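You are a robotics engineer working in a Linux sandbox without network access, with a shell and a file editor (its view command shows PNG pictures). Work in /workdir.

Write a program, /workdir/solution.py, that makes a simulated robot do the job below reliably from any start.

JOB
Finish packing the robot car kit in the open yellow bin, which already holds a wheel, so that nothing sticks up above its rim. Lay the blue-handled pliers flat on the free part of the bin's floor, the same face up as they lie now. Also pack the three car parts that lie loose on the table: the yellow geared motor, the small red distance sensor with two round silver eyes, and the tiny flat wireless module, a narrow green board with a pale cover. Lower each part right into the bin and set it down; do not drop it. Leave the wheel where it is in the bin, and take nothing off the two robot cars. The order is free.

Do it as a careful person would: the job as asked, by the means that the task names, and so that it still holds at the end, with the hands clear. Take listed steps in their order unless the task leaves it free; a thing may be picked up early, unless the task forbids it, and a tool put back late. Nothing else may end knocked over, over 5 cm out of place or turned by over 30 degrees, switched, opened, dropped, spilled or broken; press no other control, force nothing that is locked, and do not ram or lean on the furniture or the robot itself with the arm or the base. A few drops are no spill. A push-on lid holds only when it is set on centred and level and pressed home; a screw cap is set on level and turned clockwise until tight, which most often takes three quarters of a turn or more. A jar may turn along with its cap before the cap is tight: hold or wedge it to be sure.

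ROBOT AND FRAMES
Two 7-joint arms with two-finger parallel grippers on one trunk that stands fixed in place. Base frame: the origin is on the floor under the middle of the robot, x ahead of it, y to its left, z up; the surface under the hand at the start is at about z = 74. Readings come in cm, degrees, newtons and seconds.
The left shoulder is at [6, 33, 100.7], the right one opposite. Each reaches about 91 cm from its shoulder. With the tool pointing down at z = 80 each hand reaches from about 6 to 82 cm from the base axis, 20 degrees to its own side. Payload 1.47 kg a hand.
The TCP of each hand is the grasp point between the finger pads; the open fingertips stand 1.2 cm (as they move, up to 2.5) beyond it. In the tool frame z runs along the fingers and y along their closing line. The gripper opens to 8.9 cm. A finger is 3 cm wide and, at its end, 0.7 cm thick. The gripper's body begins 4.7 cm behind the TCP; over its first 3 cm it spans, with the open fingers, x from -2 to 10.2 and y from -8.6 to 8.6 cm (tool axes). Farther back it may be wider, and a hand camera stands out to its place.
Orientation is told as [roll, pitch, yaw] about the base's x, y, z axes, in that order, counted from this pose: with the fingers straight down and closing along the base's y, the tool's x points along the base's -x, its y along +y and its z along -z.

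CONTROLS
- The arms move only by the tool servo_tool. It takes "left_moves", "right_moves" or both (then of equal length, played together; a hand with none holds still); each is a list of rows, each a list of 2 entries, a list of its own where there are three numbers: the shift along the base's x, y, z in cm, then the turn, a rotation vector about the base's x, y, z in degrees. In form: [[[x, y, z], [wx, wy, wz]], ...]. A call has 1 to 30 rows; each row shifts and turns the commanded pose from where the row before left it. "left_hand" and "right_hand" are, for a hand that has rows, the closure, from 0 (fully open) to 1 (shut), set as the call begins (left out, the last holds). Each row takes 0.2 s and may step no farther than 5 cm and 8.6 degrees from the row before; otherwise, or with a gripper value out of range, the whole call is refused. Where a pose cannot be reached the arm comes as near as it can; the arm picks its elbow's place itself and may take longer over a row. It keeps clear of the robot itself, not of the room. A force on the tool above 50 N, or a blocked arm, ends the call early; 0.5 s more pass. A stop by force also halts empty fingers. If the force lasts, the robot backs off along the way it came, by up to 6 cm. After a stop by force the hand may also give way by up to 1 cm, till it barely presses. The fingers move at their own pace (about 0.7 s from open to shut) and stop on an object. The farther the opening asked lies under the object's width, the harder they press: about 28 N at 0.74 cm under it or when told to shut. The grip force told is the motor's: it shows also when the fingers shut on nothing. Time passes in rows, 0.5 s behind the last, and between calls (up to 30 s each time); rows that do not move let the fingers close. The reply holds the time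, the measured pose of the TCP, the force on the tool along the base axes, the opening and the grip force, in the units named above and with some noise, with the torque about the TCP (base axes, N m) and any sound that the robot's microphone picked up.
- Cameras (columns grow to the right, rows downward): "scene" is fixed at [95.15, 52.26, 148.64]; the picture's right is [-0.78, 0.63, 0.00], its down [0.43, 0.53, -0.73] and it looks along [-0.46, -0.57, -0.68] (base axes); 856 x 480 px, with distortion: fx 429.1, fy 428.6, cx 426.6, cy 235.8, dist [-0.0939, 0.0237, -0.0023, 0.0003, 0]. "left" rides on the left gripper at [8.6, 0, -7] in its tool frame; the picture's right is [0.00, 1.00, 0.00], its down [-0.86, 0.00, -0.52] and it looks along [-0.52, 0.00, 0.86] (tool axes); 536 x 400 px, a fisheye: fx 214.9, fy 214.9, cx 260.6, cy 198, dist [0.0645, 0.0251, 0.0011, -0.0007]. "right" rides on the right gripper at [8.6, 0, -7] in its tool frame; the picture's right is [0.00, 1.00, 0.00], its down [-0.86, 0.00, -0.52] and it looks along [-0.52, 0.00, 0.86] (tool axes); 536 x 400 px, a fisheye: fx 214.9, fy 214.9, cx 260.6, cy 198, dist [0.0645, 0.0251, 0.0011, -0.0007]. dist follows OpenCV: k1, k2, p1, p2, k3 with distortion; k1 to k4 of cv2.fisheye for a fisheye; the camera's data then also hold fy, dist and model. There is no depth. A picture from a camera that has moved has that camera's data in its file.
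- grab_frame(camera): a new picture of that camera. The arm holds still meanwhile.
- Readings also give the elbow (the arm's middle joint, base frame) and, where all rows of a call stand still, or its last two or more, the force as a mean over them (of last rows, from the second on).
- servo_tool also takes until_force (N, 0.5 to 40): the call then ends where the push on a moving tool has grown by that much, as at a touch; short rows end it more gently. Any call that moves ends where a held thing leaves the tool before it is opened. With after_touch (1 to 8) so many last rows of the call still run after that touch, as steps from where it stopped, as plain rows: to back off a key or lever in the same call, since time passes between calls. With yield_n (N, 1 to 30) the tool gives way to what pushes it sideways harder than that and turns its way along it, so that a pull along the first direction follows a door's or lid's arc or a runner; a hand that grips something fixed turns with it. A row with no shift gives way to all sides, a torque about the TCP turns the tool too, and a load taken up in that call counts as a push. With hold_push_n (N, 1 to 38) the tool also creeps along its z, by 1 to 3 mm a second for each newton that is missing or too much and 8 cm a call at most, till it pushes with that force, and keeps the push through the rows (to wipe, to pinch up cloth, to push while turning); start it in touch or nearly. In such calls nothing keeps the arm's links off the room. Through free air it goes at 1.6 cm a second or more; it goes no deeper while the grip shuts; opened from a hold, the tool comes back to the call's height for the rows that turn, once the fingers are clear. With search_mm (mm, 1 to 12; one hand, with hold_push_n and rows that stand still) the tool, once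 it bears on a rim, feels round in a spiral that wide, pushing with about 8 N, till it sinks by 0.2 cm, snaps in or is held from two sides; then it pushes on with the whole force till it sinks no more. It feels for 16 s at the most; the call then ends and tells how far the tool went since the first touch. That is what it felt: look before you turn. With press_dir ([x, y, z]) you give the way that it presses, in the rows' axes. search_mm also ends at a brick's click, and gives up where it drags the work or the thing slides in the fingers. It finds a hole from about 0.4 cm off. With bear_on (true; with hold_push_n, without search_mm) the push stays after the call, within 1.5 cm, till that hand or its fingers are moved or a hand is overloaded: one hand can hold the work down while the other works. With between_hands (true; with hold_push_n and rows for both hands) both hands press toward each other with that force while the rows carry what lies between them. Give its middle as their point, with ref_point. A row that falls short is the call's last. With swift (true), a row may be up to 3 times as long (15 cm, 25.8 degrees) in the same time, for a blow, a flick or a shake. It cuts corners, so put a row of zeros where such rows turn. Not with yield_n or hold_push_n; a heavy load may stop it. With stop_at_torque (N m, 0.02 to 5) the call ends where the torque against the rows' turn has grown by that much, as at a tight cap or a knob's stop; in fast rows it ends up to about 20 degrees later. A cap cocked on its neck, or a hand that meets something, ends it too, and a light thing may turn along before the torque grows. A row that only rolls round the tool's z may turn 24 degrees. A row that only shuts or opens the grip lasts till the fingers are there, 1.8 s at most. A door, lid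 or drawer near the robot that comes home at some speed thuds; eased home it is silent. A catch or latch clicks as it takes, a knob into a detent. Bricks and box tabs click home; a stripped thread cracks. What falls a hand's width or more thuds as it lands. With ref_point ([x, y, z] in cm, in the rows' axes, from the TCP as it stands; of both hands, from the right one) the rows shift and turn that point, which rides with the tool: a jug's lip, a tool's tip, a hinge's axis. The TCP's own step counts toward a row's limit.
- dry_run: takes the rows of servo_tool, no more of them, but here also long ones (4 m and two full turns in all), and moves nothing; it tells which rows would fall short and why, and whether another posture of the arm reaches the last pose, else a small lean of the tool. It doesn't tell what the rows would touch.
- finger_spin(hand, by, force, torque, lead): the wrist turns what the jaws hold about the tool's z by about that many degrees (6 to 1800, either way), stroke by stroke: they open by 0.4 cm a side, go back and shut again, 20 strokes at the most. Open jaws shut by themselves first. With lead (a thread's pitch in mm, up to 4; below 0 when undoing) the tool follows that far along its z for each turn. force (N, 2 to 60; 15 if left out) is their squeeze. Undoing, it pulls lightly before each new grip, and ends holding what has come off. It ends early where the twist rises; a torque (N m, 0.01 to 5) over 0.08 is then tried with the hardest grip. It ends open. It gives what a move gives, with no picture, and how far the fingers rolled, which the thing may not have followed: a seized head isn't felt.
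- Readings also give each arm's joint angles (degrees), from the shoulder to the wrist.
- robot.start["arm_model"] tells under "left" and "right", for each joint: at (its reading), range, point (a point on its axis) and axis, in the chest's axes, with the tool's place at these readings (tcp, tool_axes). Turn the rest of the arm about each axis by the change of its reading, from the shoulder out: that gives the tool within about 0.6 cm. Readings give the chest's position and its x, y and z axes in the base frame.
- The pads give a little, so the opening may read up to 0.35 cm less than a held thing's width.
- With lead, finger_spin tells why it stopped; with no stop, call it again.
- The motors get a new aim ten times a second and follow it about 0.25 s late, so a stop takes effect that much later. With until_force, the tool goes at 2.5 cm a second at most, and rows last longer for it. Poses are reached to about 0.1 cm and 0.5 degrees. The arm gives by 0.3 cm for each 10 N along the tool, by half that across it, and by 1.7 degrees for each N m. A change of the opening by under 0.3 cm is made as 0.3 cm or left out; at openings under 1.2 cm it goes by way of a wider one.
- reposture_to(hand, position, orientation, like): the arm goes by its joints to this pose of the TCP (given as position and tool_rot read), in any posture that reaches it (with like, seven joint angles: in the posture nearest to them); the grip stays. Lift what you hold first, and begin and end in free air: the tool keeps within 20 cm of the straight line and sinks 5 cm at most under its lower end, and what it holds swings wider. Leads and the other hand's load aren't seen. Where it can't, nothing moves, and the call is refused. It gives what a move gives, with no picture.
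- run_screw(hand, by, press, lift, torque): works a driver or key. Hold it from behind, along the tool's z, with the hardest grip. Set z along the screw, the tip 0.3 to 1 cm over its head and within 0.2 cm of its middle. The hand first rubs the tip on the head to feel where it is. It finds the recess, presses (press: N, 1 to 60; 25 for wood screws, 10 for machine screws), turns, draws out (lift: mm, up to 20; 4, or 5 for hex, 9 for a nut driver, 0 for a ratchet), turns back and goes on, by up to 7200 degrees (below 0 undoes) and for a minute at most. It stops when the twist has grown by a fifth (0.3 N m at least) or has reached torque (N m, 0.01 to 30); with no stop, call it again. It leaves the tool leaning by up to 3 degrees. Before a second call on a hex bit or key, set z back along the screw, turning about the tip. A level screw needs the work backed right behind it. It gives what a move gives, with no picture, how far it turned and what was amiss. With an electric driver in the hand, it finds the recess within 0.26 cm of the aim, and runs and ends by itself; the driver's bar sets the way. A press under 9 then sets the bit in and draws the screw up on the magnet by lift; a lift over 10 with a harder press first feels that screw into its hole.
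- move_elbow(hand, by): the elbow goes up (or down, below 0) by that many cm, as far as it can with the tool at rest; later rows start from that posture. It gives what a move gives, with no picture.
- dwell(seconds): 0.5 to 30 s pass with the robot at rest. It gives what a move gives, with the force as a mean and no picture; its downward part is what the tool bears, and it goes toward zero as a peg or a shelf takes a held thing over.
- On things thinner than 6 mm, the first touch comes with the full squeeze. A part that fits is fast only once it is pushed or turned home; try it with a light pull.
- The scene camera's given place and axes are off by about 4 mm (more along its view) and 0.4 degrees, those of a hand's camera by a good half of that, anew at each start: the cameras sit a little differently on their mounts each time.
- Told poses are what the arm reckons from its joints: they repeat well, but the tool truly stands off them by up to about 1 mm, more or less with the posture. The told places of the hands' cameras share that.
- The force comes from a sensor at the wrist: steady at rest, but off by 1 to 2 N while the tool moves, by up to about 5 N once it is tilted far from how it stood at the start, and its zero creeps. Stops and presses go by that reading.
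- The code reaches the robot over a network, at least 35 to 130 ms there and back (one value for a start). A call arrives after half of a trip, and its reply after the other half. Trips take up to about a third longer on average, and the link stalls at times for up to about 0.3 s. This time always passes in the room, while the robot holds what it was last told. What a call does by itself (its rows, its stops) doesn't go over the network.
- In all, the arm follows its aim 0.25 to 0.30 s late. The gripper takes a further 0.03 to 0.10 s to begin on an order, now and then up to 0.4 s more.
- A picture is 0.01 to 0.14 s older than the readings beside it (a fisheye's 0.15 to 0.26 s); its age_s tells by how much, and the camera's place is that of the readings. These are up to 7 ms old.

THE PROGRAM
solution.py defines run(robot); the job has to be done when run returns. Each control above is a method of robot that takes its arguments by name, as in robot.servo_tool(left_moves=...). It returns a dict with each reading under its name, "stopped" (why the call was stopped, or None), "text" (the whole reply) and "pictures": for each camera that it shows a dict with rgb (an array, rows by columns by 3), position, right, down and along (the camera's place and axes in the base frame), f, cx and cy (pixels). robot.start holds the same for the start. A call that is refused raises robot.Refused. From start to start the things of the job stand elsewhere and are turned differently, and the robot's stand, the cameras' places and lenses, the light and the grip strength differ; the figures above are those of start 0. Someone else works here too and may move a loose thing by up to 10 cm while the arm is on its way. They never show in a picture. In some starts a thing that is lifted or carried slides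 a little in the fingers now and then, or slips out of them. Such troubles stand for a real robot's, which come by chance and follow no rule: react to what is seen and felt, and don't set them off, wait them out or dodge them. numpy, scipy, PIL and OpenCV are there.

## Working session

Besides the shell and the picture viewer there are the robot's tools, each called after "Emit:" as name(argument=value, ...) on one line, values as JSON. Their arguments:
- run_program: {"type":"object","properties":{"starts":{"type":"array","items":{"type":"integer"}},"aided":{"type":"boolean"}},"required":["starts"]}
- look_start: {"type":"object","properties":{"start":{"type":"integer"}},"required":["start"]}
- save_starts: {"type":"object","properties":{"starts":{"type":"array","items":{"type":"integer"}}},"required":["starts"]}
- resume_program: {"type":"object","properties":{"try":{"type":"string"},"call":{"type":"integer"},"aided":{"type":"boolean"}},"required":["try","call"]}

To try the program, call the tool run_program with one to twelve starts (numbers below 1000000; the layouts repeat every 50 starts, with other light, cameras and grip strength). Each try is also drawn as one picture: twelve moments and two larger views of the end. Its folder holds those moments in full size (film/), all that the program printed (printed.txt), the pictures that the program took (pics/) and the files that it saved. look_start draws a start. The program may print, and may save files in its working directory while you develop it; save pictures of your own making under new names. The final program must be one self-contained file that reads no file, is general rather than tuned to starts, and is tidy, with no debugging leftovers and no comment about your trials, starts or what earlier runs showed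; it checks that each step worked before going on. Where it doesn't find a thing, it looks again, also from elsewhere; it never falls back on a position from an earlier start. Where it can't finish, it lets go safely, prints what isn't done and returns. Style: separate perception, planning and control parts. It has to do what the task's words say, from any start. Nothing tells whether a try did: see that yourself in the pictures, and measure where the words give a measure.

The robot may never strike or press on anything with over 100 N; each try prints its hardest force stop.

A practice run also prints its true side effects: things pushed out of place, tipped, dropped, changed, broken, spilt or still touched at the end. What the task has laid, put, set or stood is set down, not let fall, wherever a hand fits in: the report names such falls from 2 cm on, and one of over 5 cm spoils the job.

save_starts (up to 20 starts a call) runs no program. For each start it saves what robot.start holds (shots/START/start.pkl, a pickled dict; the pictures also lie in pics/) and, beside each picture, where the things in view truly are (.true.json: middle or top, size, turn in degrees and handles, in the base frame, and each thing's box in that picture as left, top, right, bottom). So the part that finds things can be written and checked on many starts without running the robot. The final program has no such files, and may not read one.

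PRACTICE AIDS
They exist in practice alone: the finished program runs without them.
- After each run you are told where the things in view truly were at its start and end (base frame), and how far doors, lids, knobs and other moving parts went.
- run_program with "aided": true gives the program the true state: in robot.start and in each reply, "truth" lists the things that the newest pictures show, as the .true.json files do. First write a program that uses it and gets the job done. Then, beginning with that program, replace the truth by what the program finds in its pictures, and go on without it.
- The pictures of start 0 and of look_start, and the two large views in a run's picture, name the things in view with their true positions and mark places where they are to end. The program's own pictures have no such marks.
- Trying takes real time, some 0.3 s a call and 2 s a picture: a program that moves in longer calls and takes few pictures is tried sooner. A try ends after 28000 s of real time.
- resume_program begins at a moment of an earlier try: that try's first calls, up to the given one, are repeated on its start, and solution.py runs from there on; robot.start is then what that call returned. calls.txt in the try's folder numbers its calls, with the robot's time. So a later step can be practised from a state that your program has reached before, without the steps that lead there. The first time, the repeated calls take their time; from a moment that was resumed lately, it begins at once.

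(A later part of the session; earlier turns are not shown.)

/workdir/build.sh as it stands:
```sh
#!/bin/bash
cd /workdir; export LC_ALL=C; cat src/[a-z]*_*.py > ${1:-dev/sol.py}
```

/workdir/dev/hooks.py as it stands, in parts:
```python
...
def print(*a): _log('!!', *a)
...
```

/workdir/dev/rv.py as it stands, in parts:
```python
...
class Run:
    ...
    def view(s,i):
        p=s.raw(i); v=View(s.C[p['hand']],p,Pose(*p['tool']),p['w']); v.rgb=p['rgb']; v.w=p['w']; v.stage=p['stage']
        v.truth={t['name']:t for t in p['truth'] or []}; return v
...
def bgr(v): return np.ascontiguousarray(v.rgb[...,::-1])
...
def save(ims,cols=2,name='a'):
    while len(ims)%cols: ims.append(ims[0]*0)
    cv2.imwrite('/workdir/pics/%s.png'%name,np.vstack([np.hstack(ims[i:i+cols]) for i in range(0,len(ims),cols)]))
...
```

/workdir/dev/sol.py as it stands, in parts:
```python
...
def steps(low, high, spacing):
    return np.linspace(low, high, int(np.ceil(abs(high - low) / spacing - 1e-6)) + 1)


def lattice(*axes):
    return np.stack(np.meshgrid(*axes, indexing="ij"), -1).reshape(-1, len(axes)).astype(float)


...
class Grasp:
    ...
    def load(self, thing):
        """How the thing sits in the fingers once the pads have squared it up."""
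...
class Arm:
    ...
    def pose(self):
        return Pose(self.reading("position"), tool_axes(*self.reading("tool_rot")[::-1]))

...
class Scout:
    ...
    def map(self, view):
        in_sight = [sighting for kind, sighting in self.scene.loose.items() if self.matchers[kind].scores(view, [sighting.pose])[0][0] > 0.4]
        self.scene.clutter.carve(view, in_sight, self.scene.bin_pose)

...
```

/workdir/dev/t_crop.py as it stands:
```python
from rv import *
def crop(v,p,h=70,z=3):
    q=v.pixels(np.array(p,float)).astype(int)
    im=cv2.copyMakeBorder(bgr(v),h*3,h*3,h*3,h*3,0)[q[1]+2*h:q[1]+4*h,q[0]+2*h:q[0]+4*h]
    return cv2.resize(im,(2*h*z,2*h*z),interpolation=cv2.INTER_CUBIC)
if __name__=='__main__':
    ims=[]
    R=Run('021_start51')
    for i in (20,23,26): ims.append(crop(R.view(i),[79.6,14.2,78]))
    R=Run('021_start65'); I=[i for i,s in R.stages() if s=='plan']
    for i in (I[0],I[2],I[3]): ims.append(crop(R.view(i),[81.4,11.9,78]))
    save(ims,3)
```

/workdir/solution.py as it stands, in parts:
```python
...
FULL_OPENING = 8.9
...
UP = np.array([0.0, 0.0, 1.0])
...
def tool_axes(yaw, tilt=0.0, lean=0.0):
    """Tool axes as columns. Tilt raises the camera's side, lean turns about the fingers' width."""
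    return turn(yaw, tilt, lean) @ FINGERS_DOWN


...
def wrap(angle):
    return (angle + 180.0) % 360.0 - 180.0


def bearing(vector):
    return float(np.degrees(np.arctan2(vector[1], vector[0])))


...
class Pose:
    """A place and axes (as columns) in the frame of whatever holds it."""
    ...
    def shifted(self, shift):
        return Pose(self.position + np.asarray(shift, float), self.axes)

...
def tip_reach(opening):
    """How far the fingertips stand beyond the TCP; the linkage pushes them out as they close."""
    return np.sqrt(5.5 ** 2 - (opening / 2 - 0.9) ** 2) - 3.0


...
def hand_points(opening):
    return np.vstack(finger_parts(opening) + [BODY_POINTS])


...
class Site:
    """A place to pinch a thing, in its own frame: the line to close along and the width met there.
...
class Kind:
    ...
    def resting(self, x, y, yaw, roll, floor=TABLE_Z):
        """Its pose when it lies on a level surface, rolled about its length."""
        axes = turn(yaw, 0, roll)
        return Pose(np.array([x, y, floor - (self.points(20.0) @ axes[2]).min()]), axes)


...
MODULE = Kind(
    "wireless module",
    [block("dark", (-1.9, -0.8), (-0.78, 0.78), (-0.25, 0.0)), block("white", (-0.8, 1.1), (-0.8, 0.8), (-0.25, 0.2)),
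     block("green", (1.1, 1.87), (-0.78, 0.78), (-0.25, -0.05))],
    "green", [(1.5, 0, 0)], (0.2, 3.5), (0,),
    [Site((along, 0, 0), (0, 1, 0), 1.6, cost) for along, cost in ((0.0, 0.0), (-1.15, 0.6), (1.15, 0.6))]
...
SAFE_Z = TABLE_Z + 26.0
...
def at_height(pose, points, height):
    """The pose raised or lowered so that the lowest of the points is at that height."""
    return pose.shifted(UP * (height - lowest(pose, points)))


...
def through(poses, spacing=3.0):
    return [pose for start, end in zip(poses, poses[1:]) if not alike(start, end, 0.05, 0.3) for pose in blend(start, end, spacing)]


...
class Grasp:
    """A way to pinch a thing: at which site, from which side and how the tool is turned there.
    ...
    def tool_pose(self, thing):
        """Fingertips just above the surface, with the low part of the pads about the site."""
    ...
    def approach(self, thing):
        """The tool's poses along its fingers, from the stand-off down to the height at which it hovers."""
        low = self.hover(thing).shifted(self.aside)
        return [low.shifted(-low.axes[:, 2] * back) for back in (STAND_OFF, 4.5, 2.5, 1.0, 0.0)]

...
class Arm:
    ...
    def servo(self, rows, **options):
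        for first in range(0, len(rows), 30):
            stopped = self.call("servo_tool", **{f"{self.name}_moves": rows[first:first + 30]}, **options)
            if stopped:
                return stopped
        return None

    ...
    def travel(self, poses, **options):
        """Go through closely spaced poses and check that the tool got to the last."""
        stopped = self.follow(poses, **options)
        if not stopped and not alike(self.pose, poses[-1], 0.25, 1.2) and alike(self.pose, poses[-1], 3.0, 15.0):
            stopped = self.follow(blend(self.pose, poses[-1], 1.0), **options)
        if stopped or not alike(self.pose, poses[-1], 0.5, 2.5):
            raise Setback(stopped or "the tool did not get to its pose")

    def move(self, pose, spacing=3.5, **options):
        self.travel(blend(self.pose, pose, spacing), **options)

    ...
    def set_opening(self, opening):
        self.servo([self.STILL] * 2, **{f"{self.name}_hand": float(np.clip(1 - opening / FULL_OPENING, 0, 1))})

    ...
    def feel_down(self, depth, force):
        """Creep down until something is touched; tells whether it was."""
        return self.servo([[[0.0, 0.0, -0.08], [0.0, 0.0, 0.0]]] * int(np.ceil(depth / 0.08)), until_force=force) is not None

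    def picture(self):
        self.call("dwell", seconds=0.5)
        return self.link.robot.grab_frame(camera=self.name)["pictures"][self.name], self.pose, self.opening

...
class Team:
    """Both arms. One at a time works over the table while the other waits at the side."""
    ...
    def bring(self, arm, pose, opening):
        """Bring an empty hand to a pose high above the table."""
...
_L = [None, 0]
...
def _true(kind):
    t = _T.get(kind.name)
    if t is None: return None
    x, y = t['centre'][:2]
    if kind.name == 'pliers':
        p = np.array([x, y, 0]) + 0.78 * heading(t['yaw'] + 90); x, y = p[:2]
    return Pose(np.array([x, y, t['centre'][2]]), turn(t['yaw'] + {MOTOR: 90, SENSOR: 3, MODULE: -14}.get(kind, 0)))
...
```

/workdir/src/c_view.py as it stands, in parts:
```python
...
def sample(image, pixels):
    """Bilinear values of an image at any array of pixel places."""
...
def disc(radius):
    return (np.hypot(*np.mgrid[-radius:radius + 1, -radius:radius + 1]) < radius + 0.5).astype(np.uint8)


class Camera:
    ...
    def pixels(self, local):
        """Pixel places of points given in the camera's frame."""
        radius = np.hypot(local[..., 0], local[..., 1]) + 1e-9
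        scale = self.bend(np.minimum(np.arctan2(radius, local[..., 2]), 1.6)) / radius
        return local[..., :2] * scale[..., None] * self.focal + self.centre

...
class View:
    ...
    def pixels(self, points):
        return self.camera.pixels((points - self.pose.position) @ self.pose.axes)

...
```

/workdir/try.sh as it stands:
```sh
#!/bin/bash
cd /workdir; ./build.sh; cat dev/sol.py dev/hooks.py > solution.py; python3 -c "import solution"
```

View /workdir/pics/a.png

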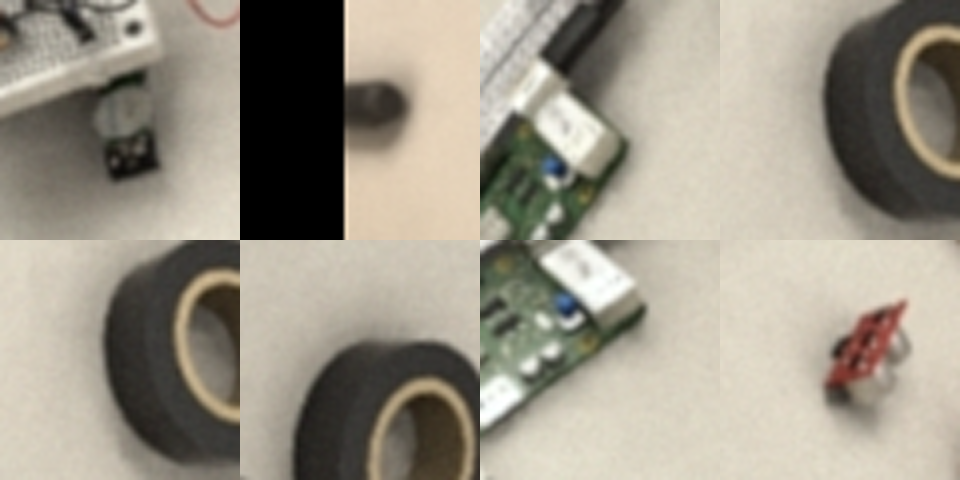

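Emit:
run_program(starts=[1,15,51,65], aided=true)

```text
start 1: the program ran to its end; ended at 632 s after 297 calls; force stops 0; side effects: car a was pushed out of place; a nine volt was pushed out of place; picture: runs/022_start1/film.png
truly, at the start (base frame, cm): pliers middle [55.8, 16.2, 74.8], turned 180.0 degrees; parts bin top [31.0, 15.0, 74.4], turned 0.0 degrees; wireless module middle [79.6, 14.2, 74.3], turned 12.0 degrees; parts bin middle [31.0, 15.0, 80.2], turned 0.0 degrees; geared motor middle [37.5, -11.6, 75.1], turned 157.0 degrees; distance sensor middle [61.4, 0.4, 74.9], turned 161.0 degrees; empty tape core middle [48.5, -10.5, 74.9], turned -90.0 degrees; tester plunger middle [52.5, -17.3, 75.9], slid to -0.0 (shut 0.0, open 0.8); insulating tape middle [54.0, -4.0, 74.9], turned -90.0 degrees; spare wheel middle [34.4, 20.5, 75.6], turned -90.0 degrees; battery tester middle [52.5, -21.5, 75.3], turned -90.0 degrees; marker pen middle [48.0, 31.0, 74.9], turned -70.0 degrees; rechargeable battery middle [50.5, -34.6, 75.1], turned 0.0 degrees
truly, at the end (base frame, cm): pliers middle [27.3, 13.5, 75.2], turned -84.0 degrees; parts bin top [31.0, 15.0, 74.4], turned 0.0 degrees; wireless module middle [33.4, 7.1, 74.7], turned -49.0 degrees; parts bin middle [31.0, 15.0, 80.2], turned 0.0 degrees; geared motor middle [34.2, 14.3, 75.5], turned 91.0 degrees; distance sensor middle [34.5, 10.6, 75.3], turned 5.0 degrees; sponge middle [38.5, -59.0, 75.6]; cross screwdriver middle [47.5, 48.0, 75.5], turned -78.0 degrees; alkaline battery middle [50.5, -45.4, 75.1], turned 0.0 degrees; rechargeable battery middle [50.5, -40.0, 75.1], turned 0.0 degrees; alkaline battery middle [51.1, -42.7, 75.1], turned 0.0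 degrees; blue battery tray middle [50.5, -40.0, 75.1], turned -90.0 degrees; rechargeable battery middle [51.1, -37.3, 75.1], turned 0.0 degrees; spare wheel middle [34.4, 20.5, 75.6], turned -90.0 degrees; rechargeable battery middle [50.5, -34.6, 75.1], turned 0.0 degrees; marker pen middle [48.0, 31.0, 74.9], turned -70.0 degrees
truly, parts that move: tester plunger slides from 0 (shut) to 8 (open) mm: -0 at the start, -0 to -0 on the way, -0 at the end; test wheel turns from 0 (shut) to 360 (open) degrees: -0 at the start, -0 to -0 on the way, -0 at the end; voltage dial turns from 0 (shut) to 270 (open) degrees: 0 at the start, 0 to 0 on the way, 0 at the end; supply switch turns from -12 (shut) to 12 (open) degrees: -12 at the start, -12 to -12 on the way, -12 at the end; station switch turns from -12 (shut) to 12 (open) degrees: -12 at the start, -12 to -12 on the way, -12 at the end; temperature dial turns from 0 (shut) to 270 (open) degrees: 0 at the start, 0 to 0 on the way, 0 at the end; run button slides from 0 (shut) to 2 (open) mm: -0 at the start, -0 to -0 on the way, -0 at the end; caster wheel turns from 0 (shut) to 360 (open) degrees: 2.8 at the start, -45.3 to 2.8 on the way, -45.3 at the end

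start 15: the program ran to its end; ended at 431 s after 193 calls; force stops 0; side effects: none; picture: runs/022_start15/film.png
truly, at the start (base frame, cm): pliers middle [52.2, 9.1, 74.8], turned -49.0 degrees; parts bin top [31.0, 15.0, 74.4], turned 0.0 degrees; wireless module middle [81.4, 11.9, 74.3], turned 153.0 degrees; parts bin middle [31.0, 15.0, 80.2], turned 0.0 degrees; geared motor middle [29.4, -20.4, 75.1], turned -42.0 degrees; distance sensor middle [62.3, -4.3, 74.9], turned 109.0 degrees; empty tape core middle [48.5, -10.5, 74.9], turned -90.0 degrees; spare wheel middle [34.4, 20.5, 75.6], turned -90.0 degrees; tester plunger middle [52.5, -17.3, 75.9], slid to -0.0 (shut 0.0, open 0.8); insulating tape middle [54.0, -4.0, 74.9], turned -90.0 degrees; battery tester middle [52.5, -21.5, 75.3], turned -90.0 degrees; marker pen middle [48.0, 31.0, 74.9], turned -70.0 degrees
truly, at the end (base frame, cm): pliers middle [27.4, 13.5, 75.2], turned -85.0 degrees; parts bin top [31.0, 15.0, 74.4], turned 0.0 degrees; wireless module middle [34.0, 7.3, 74.7], turned 154.0 degrees; parts bin middle [31.0, 15.0, 80.2], turned 0.0 degrees; geared motor middle [34.2, 14.6, 75.5], turned 90.0 degrees; distance sensor middle [34.4, 11.1, 75.3], turned -3.0 degrees; sponge middle [38.5, -59.0, 75.6]; cross screwdriver middle [47.5, 48.0, 75.5], turned -78.0 degrees; alkaline battery middle [50.5, -45.4, 75.1], turned 0.0 degrees; rechargeable battery middle [50.5, -40.0, 75.1], turned 0.0 degrees; alkaline battery middle [51.1, -42.7, 75.1], turned 0.0 degrees; blue battery tray middle [50.5, -40.0, 75.1], turned -90.0 degrees; rechargeable battery middle [51.1, -37.3, 75.1], turned 0.0 degrees; spare wheel middle [34.4, 20.7, 75.6], turned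 -90.0 degrees; rechargeable battery middle [50.5, -34.6, 75.1], turned 0.0 degrees; marker pen middle [48.0, 31.0, 74.9], turned -70.0 degrees
truly, parts that move: tester plunger slides from 0 (shut) to 8 (open) mm: -0 at the start, -0 to -0 on the way, -0 at the end; test wheel turns from 0 (shut) to 360 (open) degrees: -0 at the start, -0 to -0 on the way, -0 at the end; voltage dial turns from 0 (shut) to 270 (open) degrees: 0 at the start, 0 to 0 on the way, 0 at the end; supply switch turns from -12 (shut) to 12 (open) degrees: -12 at the start, -12 to -12 on the way, -12 at the end; station switch turns from -12 (shut) to 12 (open) degrees: -12 at the start, -12 to -12 on the way, -12 at the end; temperature dial turns from 0 (shut) to 270 (open) degrees: 0 at the start, 0 to 0 on the way, 0 at the end; kitchen scale tare button slides from 0 (shut) to 2 (open) mm: -0 at the start, -0 to -0 on the way, -0 at the end; run button slides from 0 (shut) to 2 (open) mm: -0 at the start, -0 to -0 on the way, -0 at the end

start 51: the program ran to its end; ended at 1360 s after 671 calls; force stops 0; side effects: stand tipped; stand on the floor; car a was pushed out of place; stand was pushed out of place; picture: runs/022_start51/film.png
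truly, at the start (base frame, cm): pliers middle [55.8, 16.2, 74.8], turned 180.0 degrees; parts bin top [31.0, 15.0, 74.4], turned 0.0 degrees; wireless module middle [79.6, 14.2, 74.3], turned 12.0 degrees; parts bin middle [31.0, 15.0, 80.2], turned 0.0 degrees; geared motor middle [37.5, -11.6, 75.1], turned 157.0 degrees; distance sensor middle [61.4, 0.4, 74.9], turned 161.0 degrees; spare wheel middle [34.4, 20.5, 75.6], turned -90.0 degrees; marker pen middle [48.0, 31.0, 74.9], turned -70.0 degrees; empty tape core middle [48.5, -10.5, 74.9], turned -90.0 degrees; tester plunger middle [52.5, -17.3, 75.9], slid to -0.0 (shut 0.0, open 0.8); battery tester middle [52.5, -21.5, 75.3], turned -90.0 degrees; cross screwdriver middle [47.5, 48.0, 75.5], turned -78.0 degrees; insulating tape middle [54.0, -4.0, 74.9], turned -90.0 degrees
truly, at the end (base frame, cm): pliers middle [27.3, 13.3, 75.2], turned -85.0 degrees; parts bin top [31.0, 15.0, 74.4], turned 0.0 degrees; wireless module middle [79.6, 14.2, 74.3], turned 11.0 degrees; parts bin middle [31.0, 15.0, 80.2], turned 0.0 degrees; geared motor middle [34.3, 14.4, 75.5], turned 89.0 degrees; distance sensor middle [34.7, 10.6, 75.3], turned 176.0 degrees; sponge middle [38.5, -59.0, 75.6]; cross screwdriver middle [47.5, 48.0, 75.5], turned -78.0 degrees; alkaline battery middle [50.5, -45.4, 75.1], turned 0.0 degrees; rechargeable battery middle [50.5, -40.0, 75.1], turned 0.0 degrees; alkaline battery middle [51.1, -42.7, 75.1], turned 0.0 degrees; blue battery tray middle [50.5, -40.0, 75.1], turned -90.0 degrees; rechargeable battery middle [51.1, -37.3, 75.1], turned 0.0 degrees; spare wheel middle [34.4, 20.5, 75.6], turned -90.0 degrees; rechargeable battery middle [50.5, -34.6, 75.1], turned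 0.0 degrees; marker pen middle [48.0, 31.0, 74.9], turned -70.0 degrees
truly, parts that move: tester plunger slides from 0 (shut) to 8 (open) mm: -0 at the start, -0 to -0 on the way, -0 at the end; test wheel turns from 0 (shut) to 360 (open) degrees: -0 at the start, -0 to -0 on the way, -0 at the end; voltage dial turns from 0 (shut) to 270 (open) degrees: 0 at the start, 0 to 0 on the way, 0 at the end; supply switch turns from -12 (shut) to 12 (open) degrees: -12 at the start, -12 to -12 on the way, -12 at the end; station switch turns from -12 (shut) to 12 (open) degrees: -12 at the start, -12 to -12 on the way, -12 at the end; temperature dial turns from 0 (shut) to 270 (open) degrees: 0 at the start, 0 to 0 on the way, 0 at the end; kitchen scale tare button slides from 0 (shut) to 2 (open) mm: -0 at the start, -0 to -0 on the way, -0 at the end; run button slides from 0 (shut) to 2 (open) mm: -0 at the start, -0 to -0 on the way, -0 at the end

start 65: the program ran to its end; ended at 491 s after 215 calls; force stops 1, the hardest at 50 N; side effects: stand on the floor; jumper was torn off its end; jumper was torn off its end; jumper was torn off its end; jumper was torn off its end; jumper was torn off its end; picture: runs/022_start65/film.png
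truly, at the start (base frame, cm): pliers middle [52.2, 9.1, 74.8], turned -49.0 degrees; parts bin top [31.0, 15.0, 74.4], turned 0.0 degrees; wireless module middle [81.4, 11.9, 74.3], turned 153.0 degrees; parts bin middle [31.0, 15.0, 80.2], turned 0.0 degrees; geared motor middle [29.4, -20.4, 75.1], turned -42.0 degrees; distance sensor middle [62.3, -4.3, 74.9], turned 109.0 degrees; spare wheel middle [34.4, 20.5, 75.6], turned -90.0 degrees; empty tape core middle [48.5, -10.5, 74.9], turned -90.0 degrees; tester plunger middle [52.5, -17.3, 75.9], slid to -0.0 (shut 0.0, open 0.8); battery tester middle [52.5, -21.5, 75.3], turned -90.0 degrees
truly, at the end (base frame, cm): pliers middle [27.3, 13.4, 75.2], turned -86.0 degrees; parts bin top [31.0, 15.0, 74.4], turned 0.0 degrees; wireless module middle [34.3, 6.9, 74.7], turned 20.0 degrees; parts bin middle [31.0, 15.0, 80.2], turned 0.0 degrees; geared motor middle [34.2, 14.7, 75.5], turned -90.0 degrees; distance sensor middle [34.3, 10.7, 75.3], turned 177.0 degrees; sponge middle [38.5, -59.0, 75.6]; cross screwdriver middle [47.5, 48.0, 75.5], turned -78.0 degrees; alkaline battery middle [50.5, -45.4, 75.1], turned 0.0 degrees; rechargeable battery middle [50.5, -40.0, 75.1], turned 0.0 degrees; alkaline battery middle [51.1, -42.7, 75.1], turned 0.0 degrees; blue battery tray middle [50.5, -40.0, 75.1], turned -90.0 degrees; spare wheel middle [34.4, 20.8, 75.6], turned -90.0 degrees; rechargeable battery middle [51.1, -37.3, 75.1], turned 0.0 degrees; rechargeable battery middle [50.5, -34.6, 75.1], turned 0.0 degrees; marker pen middle [48.0, 31.0, 74.9], turned -70.0 degrees
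truly, parts that move: tester plunger slides from 0 (shut) to 8 (open) mm: -0 at the start, -0 to -0 on the way, -0 at the end; test wheel turns from 0 (shut) to 360 (open) degrees: -0 at the start, -0 to -0 on the way, -0 at the end; voltage dial turns from 0 (shut) to 270 (open) degrees: 0 at the start, 0 to 0 on the way, 0 at the end; supply switch turns from -12 (shut) to 12 (open) degrees: -12 at the start, -12 to -12 on the way, -12 at the end; station switch turns from -12 (shut) to 12 (open) degrees: -12 at the start, -12 to -12 on the way, -12 at the end; temperature dial turns from 0 (shut) to 270 (open) degrees: 0 at the start, 0 to 0 on the way, 0 at the end; run button slides from 0 (shut) to 2 (open) mm: -0 at the start, -0 to -0 on the way, -0 at the end; caster wheel turns from 0 (shut) to 360 (open) degrees: 2.8 at the start, -156.8 to 1289.1 on the way, 1289.1 at the end
```

```bash
cd /workdir; dev/lg.sh 022 | cut -c1-330; grep -A14 "plan wirele" runs/022_start65/log.txt | cut -c1-220
```

```text
== 022_start1 [629|296]
  plie l w1.44 s0 t10 l0 st0.08 c#12:0.92 low-0.11 ok:None
  gear r w1.83 s0 t0 l0 st0.00 c#16:0.77 low-0.02 ok:None
  wire l w1.6 s30 t55 l0 st11.32 SLIDE [-0.39 -1.45] <it is no longer there in close_in @146> search 0.66 [79.89 14.41]
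  wire l w1.6 s30 t55 l0 st11.20 SLIDE [-0.  -1.5] c#57:0.60 low-0.27 ok:None
  dist l w1.6 s0 t10 l0 st0.22 c#61:0.76 low-0.06 ok:None
== 022_start15 [428|192]
  plie l w1.44 s0 t10 l0 st0.08 c#12:0.91 low-0.09 ok:None
  gear r w1.83 s0 t0 l0 st0.00 c#16:0.78 low-0.02 ok:None
  wire l w1.6 s42 t40 l0 st18.78 SLIDE [-3.89 -3.89] c#30:0.78 HELD(#31 w 1.68 err [ 0.01 -0.02 -0.04] 9 tilt 20/19) low-0.11 ok:None
  dist l w1.6 s0 t0 l0 st0.43 c#34:0.78 low-0.26 ok:None
== 022_start51 [1358|670]
  plie l w1.44 s0 t10 l0 st0.08 c#12:0.92 low-0.07 ok:None
  gear r w1.83 s0 t0 l0 st0.00 c#16:0.76 low-0.07 ok:None
  wire l w1.6 s30 t55 l0 st11.52 SLIDE [-0.39 -1.45] <it is no longer there in close_in @146> search 0.62 [79.8  14.31]
  wire l w1.6 s30 t55 l0 st11.36 SLIDE [-0.39 -1.45] <it is no longer there in close_in @241> search 0.61 [79.84 14.34]
  wire l w1.6 s30 t55 l0 st11.36 SLIDE [-0.39 -1.45] c#83:0.58 <the fingers closed to 0.0 cm in pinch @341> search 0.68 [79.84 14.25]
  wire l w1.6 s15 t48 l0 st7.18 SLIDE [-0.48 -0.13] c#109:0.78 <the fingertips did not meet the surface where it should be in pinch @441> search 0.65 [79.74 14.4 ]
  wire l w1.6 s15 t48 l0 st7.26 SLIDE [-0.5  0. ] c#135:0.63 <stopped in row 14 (left hand): the force on the tool changed in pinch @540> search 0.66 [79.77 14.41]
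  wire l w1.6 s15 t48 l0 st7.14 SLIDE [-0.48 -0.13] c#161:0.71 <stopped in row 15 (left hand): the force on the tool changed in pinch @640>
  dist l w1.6 s0 t10 l0 st0.28 c#162:0.82 low-0.16 ok:None
== 022_start65 [488|214]
  plie l w1.44 s0 t10 l0 st0.08 c#12:0.93 low-0.07 ok:None
  gear l w1.83 s0 t0 l0 st0.36 c#16:0.81 low0.14 ok:None
  wire l w3.8 s-18 t61 l0 st16.85 FETCH SLIDE [-5.  0.] c#30:0.77 STOP@145(servo_tool stopped in row 4 (left hand): the force on the tool passed its limit at 50 N (the readings are) <stopped in row 4 (left hand): the force on the tool passed i in pinch @146> low-0.09
  wire l w1.6 s0 t10 l0 st0.08 <it lies otherwise than thought in close_in @158>
  wire l w1.6 s0 t10 l0 st0.08 c#32:0.65 low-0.25 ok:None
  dist l w1.6 s0 t0 l0 st0.37 c#36:0.83 low-0.20 ok:None
[288|133] plan wirele left site [0.  0.  3.8] flip 1 skew -18 tilt 61 lean 0 play 0.5 strain 16.85 cost 20.08 lvl 0.4 -> FETCH SLIDE [-5.  0.]
[311|139] close_in #30 0.77 err [ 0.27  0.18 -0.05] -4 tilt 0/0
[325|145] STOP servo_tool stopped in row 4 (left hand): the force on the tool passed its limit at 50 N (the readings are from after the stop); the commanded pose is now the measured one
[326|146]   setback stopped in row 4 (left hand): the force on the tool passed i in pinch
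[330|147] carry w 4.12 q [ 38.  40.  -4. 102. -90.  49. 136.] elbow z 120
[338|150] lower True early -0.09 at [35.1  -7.37  2.62] [-153.   61.    0.] F [ 0.8 -1.3  2.4] w 4.12
[341|152] put_on_table 
[341|152] let_go 
[341|152] !! wireless module: stopped in row 4 (left hand): the force on the tool passed its limit at 50 N (the readings are from after the stop); the commanded pose is now the measured one
[341|152] plan wirele left site [0.  0.  1.6] flip 1 skew 0 tilt 10 lean 0 play 1.0 strain 0.08 cost 1.26 lvl 0.4 -> [ 3.75 -6.75] [-170.   10.   20.]
[358|158]   setback it lies otherwise than thought in close_in
[358|158] !! wireless module: it lies otherwise than thought
[358|158] plan wirele left site [0.  0.  1.6] flip 1 skew 0 tilt 10 lean 0 play 1.0 strain 0.08 cost 1.26 lvl 0.4 -> [ 3.75 -6.75] [-170.   10.   20.]
[374|163] close_in #32 0.65 err [ 0.05  0.02 -0.05] -1 tilt 0/0
[386|169] pinch w 1.60 held [-1.05  0.    2.49]
[392|170] carry w 1.60 q [ 46. -28.  -8. 159.   6.  27.  42.] elbow z 129
[393|172]   held #33 w 1.60 err [ 0.01 -0.   -0.11] -1 tilt 19/20
[393|172] measure_bin [31.07 15.09] -0.4 true [31.0, 15.0] 0.0
[409|176] lower True early -0.25 at [ 3.75 -7.    3.64] [-170.   10.   25.] F [ 0.4 -0.1  1.4] w 1.60
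[422|186] confirm #35 None err [0.05 0.06 0.28] -1 tilt 0/25 at [ 3.34 -8.11  0.98] bin [31.07 15.09] -0.4 true [31.0, 15.0] 0.0
[422|186] plan distan left site [0.  0.  1.6] flip -1 skew 0 tilt 0 lean 0 play 1.0 strain 0.37 cost 0.88 lvl 0.4 -> [ 3.25 -4.25] [180.   5.   5.]
[441|191] close_in #36 0.83 err [ 0.16 -0.13  0.  ] -2 tilt 17/17
[454|197] pinch w 1.57 held [0.05 0.   1.75]
[458|198] carry w 1.51 q [ 34. -23.   3. 150.   3.  46.  35.] elbow z 130
[459|200]   held #37 w 1.51 err [ 0.24  0.03 -0.39] -0 tilt 5/7
[459|200] measure_bin [31.07 15.08] -0.1 true [31.0, 15.0] 0.0
[475|204] lower True early -0.20 at [ 3.25 -4.25  3.33] [180.   5.   5.] F [ 0.6 -0.3  0.4] w 1.51
```

View /workdir/runs/022_start65/film.png

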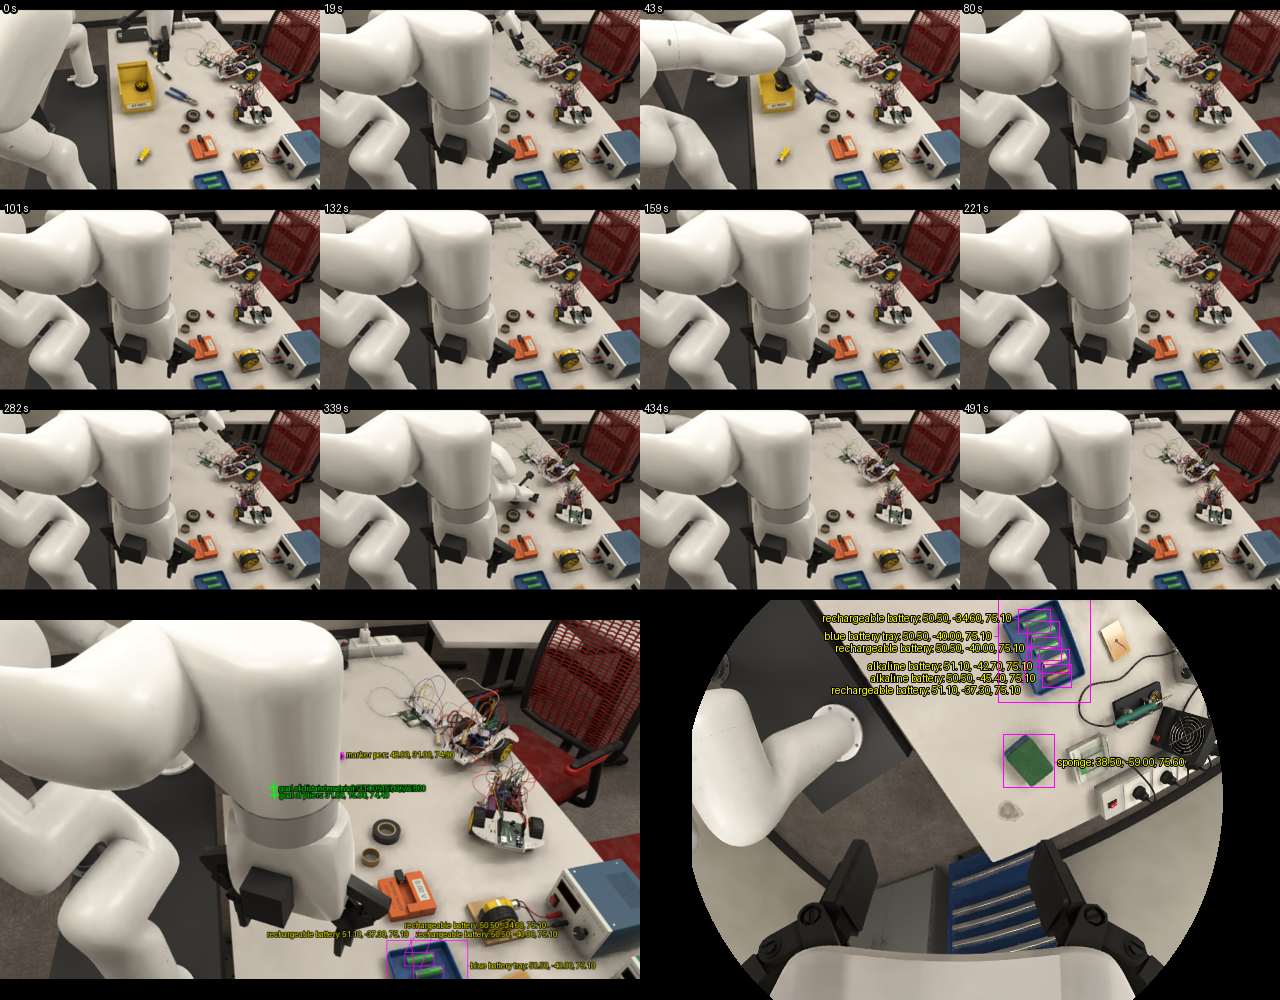

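```bash
cd /workdir/dev; grep -h "close_in\|pinch\|setback" ../runs/022_start1/log.txt ../runs/022_start51/log.txt | cut -c1-120 | grep -v "^\[ \|^\[1[0-9][0-9]|"; cat > /tmp/v.py <<'E'
import sys; sys.path.insert(0,'/workdir/dev')
from t_crop import *
ims=[]
for n,I in(('022_start1',(57,)),('022_start51',(83,)),('022_start65',(30,)),('022_start15',(30,))):
    R=Run(n)
    for i in I:
        v=R.view(i); ims.append(cv2.resize(bgr(v)[40:340,68:468],(640,480),interpolation=cv2.INTER_CUBIC))
save(ims,2)
E
python3 /tmp/v.py
```

```text
[331|146]   setback it is no longer there in close_in
[509|241] close_in #57 0.60 err [ 0.12  0.17 -0.05] -4 tilt 0/0
[523|247] pinch w 1.67 held [-0.85  0.    3.33]
[576|271] close_in #61 0.76 err [-0.36  0.28  0.  ] 3 tilt 17/17
[590|278] pinch w 1.41 held [0.01 0.   2.17]
[326|146]   setback it is no longer there in close_in
[499|241]   setback it is no longer there in close_in
[679|336] close_in #83 0.58 err [ 0.28 -0.03 -0.05] -4 tilt 0/0
[689|341]   setback the fingers closed to 0.0 cm in pinch
[881|438] close_in #109 0.78 err [ 0.28  0.03 -0.05] -2 tilt 0/0
[888|441]   setback the fingertips did not meet the surface where it should be in pinch
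[1093|538] close_in #135 0.63 err [ 0.28 -0.   -0.05] -3 tilt 0/0
[1098|540]   setback stopped in row 14 (left hand): the force on the tool changed in pinch
[1287|638] close_in #161 0.71 err [ 0.26  0.04 -0.05] -1 tilt 0/0
[1293|640]   setback stopped in row 15 (left hand): the force on the tool changed in pinch
[1312|647] close_in #162 0.82 err [ 0.09 -0.02  0.  ] -1 tilt 17/17
[1324|653] pinch w 1.56 held [-0.13  0.    1.99]
```

View /workdir/pics/a.png

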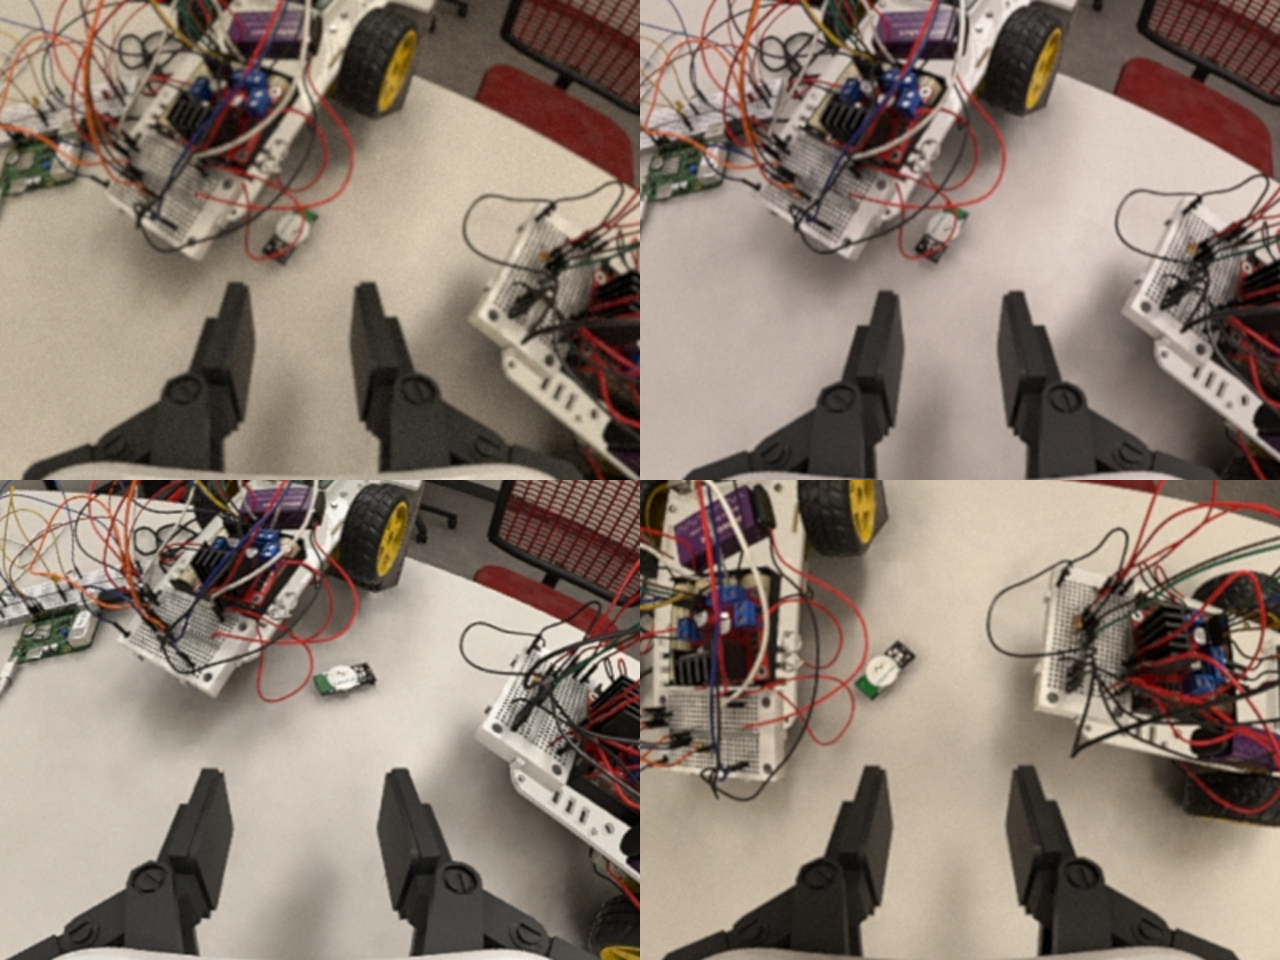

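```bash
cd /workdir/dev; cat > t_wire.py <<'E'
from rv import *
R=Run('022_start51'); V=[R.view(i) for i in range(20,84)]
c=np.array([79.6,14.2,78.])
V=[v for v in V if np.linalg.norm(v.pose.position-c)<36]
# unique views
U=[]
for v in V:
    if all(np.linalg.norm(v.pose.position-u.pose.position)>1.5 for u in U): U.append(v)
print(len(U)); 
ax=[steps(70,92,.15),steps(6,21,.15),steps(74.1,90,.15)]
P=lattice(*ax).astype(np.float32)
acc=np.zeros(len(P),np.float32); n=np.zeros(len(P),np.float32); occ=np.zeros(len(P),np.float32)
for v in U:
    px=v.pixels(P); vis=sample(v.visible.astype(np.float32),px)>.9
    nb=cv2.dilate((~v.bare).astype(np.uint8),disc(0)).astype(np.float32)
    light=v.colour[...,0]; bh=cv2.morphologyEx(light,cv2.MORPH_BLACKHAT,disc(4))
    m=cv2.dilate((bh>.12).astype(np.float32),disc(1))
    acc+=sample(m,px)*vis; n+=vis; occ+=sample(nb,px)*vis
s=(acc/np.maximum(n,1)*(n>=8)).reshape([len(a) for a in ax])
pickle.dump((ax,s),open('/tmp/wire.pkl','wb'))
E
python3 t_wire.py; cat > t_wire2.py <<'E'
from rv import *
ax,s=pickle.load(open('/tmp/wire.pkl','rb'))
Q=np.argwhere(s>.92); P=np.stack([ax[k][Q[:,k]] for k in range(3)],1); print(len(P))
Z=36
def panel(f,w,h,key,lo,hi,gx,gy):
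    im=np.full((h,w,3),255,np.uint8)
    for g,l in gx: cv2.line(im,(int(g),0),(int(g),h),(225,225,225)); cv2.putText(im,str(l),(int(g)+2,12),0,.4,0)
    for g,l in gy: cv2.line(im,(0,int(g)),(w,int(g)),(225,225,225)); cv2.putText(im,str(l),(2,int(g)-2),0,.4,0)
    for p in P[np.argsort(P[:,key])]:
        col=cv2.applyColorMap(np.uint8([[np.clip(255*(p[key]-lo)/(hi-lo),0,255)]]),cv2.COLORMAP_JET)[0,0].tolist()
        cv2.circle(im,tuple(map(int,f(p))),2,col,-1)
    return im
top=panel(lambda p:((21-p[1])*Z,(92-p[0])*Z),15*Z,22*Z,2,74,86,[((21-y)*Z,y) for y in range(6,22,2)],[((92-x)*Z,x) for x in range(70,93,2)])
front=panel(lambda p:((21-p[1])*Z,(90-p[2])*Z),15*Z,22*Z,0,72,88,[((21-y)*Z,y) for y in range(6,22,2)],[((90-z)*Z,z-74) for z in range(74,91,2)])
save([top,front],2)
E
python3 t_wire2.py
```

```text
8
36491
```

View /workdir/pics/a.png

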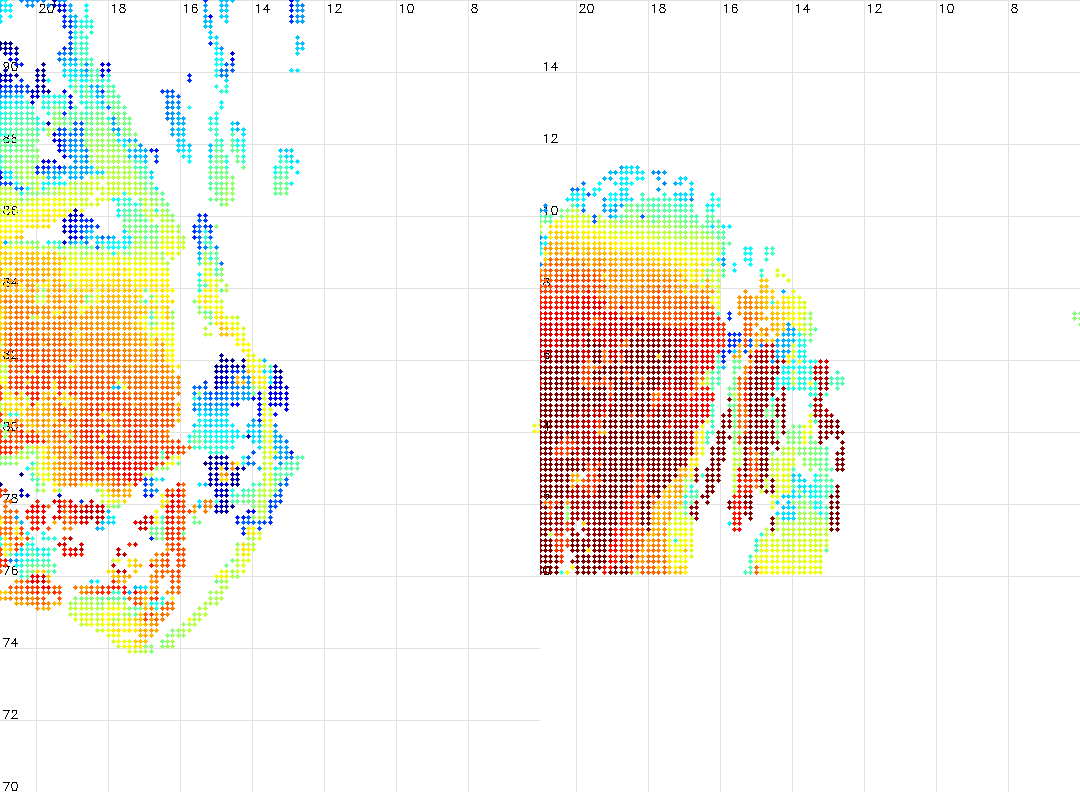

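```bash
cd /workdir
cat > dev/x_slide.py <<'E'

def _scene(robot):
    p = robot.grab_frame(camera='scene')['pictures']['scene']; return p
def _proj(p, pts):
    loc = (np.array(pts, float) - p['position']) @ np.array([p['right'], p['down'], p['along']]).T
    K = np.array([[p['f'], 0, p['cx']], [0, p['fy'], p['cy']], [0, 0, 1]])
    return cv2.projectPoints(loc, np.zeros(3), np.zeros(3), K, np.array(p['dist'], float))[0][:, 0]
class Watch:
    def __init__(s, robot, bx):
        s.robot = robot; p = _scene(robot); s.g = cv2.cvtColor(p['rgb'], cv2.COLOR_RGB2GRAY); s.C = []
        for xs in ((46, 54), (56, 64)):
            m = np.zeros_like(s.g); cv2.fillConvexPoly(m, cv2.convexHull(_proj(p, lattice(xs, [3, 10], [79, 81]) + [*bx, 0]).astype(np.int32)), 1)
            s.C.append(cv2.goodFeaturesToTrack(s.g, 60, 0.02, 3, mask=m))
        s.k = np.linalg.norm(np.array([bx[0] + 52, bx[1] + 6, 80]) - p['position']) / p['f']
    def __call__(s):
        g = cv2.cvtColor(_scene(s.robot)['rgb'], cv2.COLOR_RGB2GRAY); out = []
        for c in s.C:
            n, ok, _ = cv2.calcOpticalFlowPyrLK(s.g, g, c, None, winSize=(11, 11), maxLevel=2)
            out.append(np.linalg.norm(np.median((n - c)[:, 0], 0)) * s.k)
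        s.last = max(out)
        return '%.1f/%.1f' % tuple(out)
def trial(team, arm, W, thing, g, side, fwd):
    tool = g.tool_pose(thing); point = tool.axes[:, 2] * [1, 1, 0]; point /= np.linalg.norm(point)
    g = replace(g, aside=tuple(-fwd * point - side * np.cross(UP, point)))
    ap, hover = g.approach(thing), g.hover(thing)
    out = 'site %.1f sk %d t %d op %.1f side %.1f fwd %.1f:' % (g.site.point[0], g.skew, g.tilt, g.opening, side, fwd)
    entry = at_height(ap[0].shifted(-point * 12), hand_points(FULL_OPENING), SAFE_Z)
    team.bring(arm, entry, g.opening); arm.move(ap[0].shifted(-point * 4 + UP * 3)); arm.move(ap[0])
    try:
        arm.travel(through([arm.pose, ap[-1]], 0.5), until_force=5.0); out += ' down ' + W()
        arm.travel(through([arm.pose, hover], 0.5), until_force=5.0); out += ' slid ' + W(); arm.picture()
        t = arm.feel_down(1.7, 2.5); out += ' touch %.2f' % (arm.pose.position[2] - tool.position[2])
        growth = (tip_reach(g.site.width) - tip_reach(g.opening)) * -tool.axes[2, 2]
        arm.servo([[[0.0, 0.0, 0.1 + max(growth, 0.0)], [0.0, 0.0, 0.0]]]); arm.set_opening(0.0); at = arm.pose
        out += ' w %.2f ' % arm.opening + W(); arm.picture()
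        arm.travel(through([arm.pose, at.shifted(UP * .4), ap[0]], 0.5), until_force=5.0); out += ' out w %.2f ' % arm.opening + W(); arm.picture()
        if W.last < 1.5 and arm.opening > 1:
            arm.travel(through([arm.pose, ap[-1], hover, at.shifted(UP * .1)], 0.5), until_force=5.0); arm.set_opening(arm.opening + 1.0)
            arm.travel(through([arm.pose, at.shifted(UP * .4), ap[0]], 0.5)); out += ' back ' + W()
    except Setback as e:
        out += ' !' + str(e)[:50] + ' ' + W(); arm.set_opening(g.opening); arm.move(ap[0])
    arm.move(ap[0].shifted(-point * 4 + UP * 3)); arm.picture(); arm.move(entry)
    _bi.print(out)
def run(robot):
    team = Team(robot); arm = team.arms['left']; _L[0] = arm.link
    team.bring(arm, Pose(np.array([62., 10, 104]), tool_axes(180, 31)), FULL_OPENING); arm.picture()
    W = Watch(robot, (31, 15))
    def thing():
        t = _true(MODULE); return MODULE.resting(*t.position[:2], bearing(t.axes[:, 0]), 0)
    first = thing()
    for site, skew, tilt, play, side, fwd in (PLAN1 if first.position[1] > 13 else PLAN15):
        th = thing(); d = th.axes[:, 0]
        g = Grasp(MODULE, Site((site * np.sign(d[0]), 0, 0), (0, 1, 0), 1.6), 1 if d[0] > 0 else -1, skew - wrap(2 * bearing(d)) / 2, tilt, 0, play)
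        _bi.print('module', th.position[:2], round(bearing(d)), end=' ')
        trial(team, arm, W, th, g, side, fwd)
        if W.last > 1.5: break
E
./try.sh; cat dev/x_slide.py >> solution.py; cat >> solution.py <<'E'
PLAN1 = [(-1.15, 20, 55, .5, 5, 0), (-1.15, 20, 45, .5, 5, 0), (-1.15, 30, 40, .5, 5, 0), (-1.15, 10, 61, .5, 5, 0)]
PLAN15 = [(0, -8, 40, .5, 4, 0), (1.15, -8, 30, .5, 4, 0), (0, -15, 55, .5, 5, 0), (0, -8, 55, .5, 4, 0)]
E
python3 -c "import solution"
```

```text
(no output)
```

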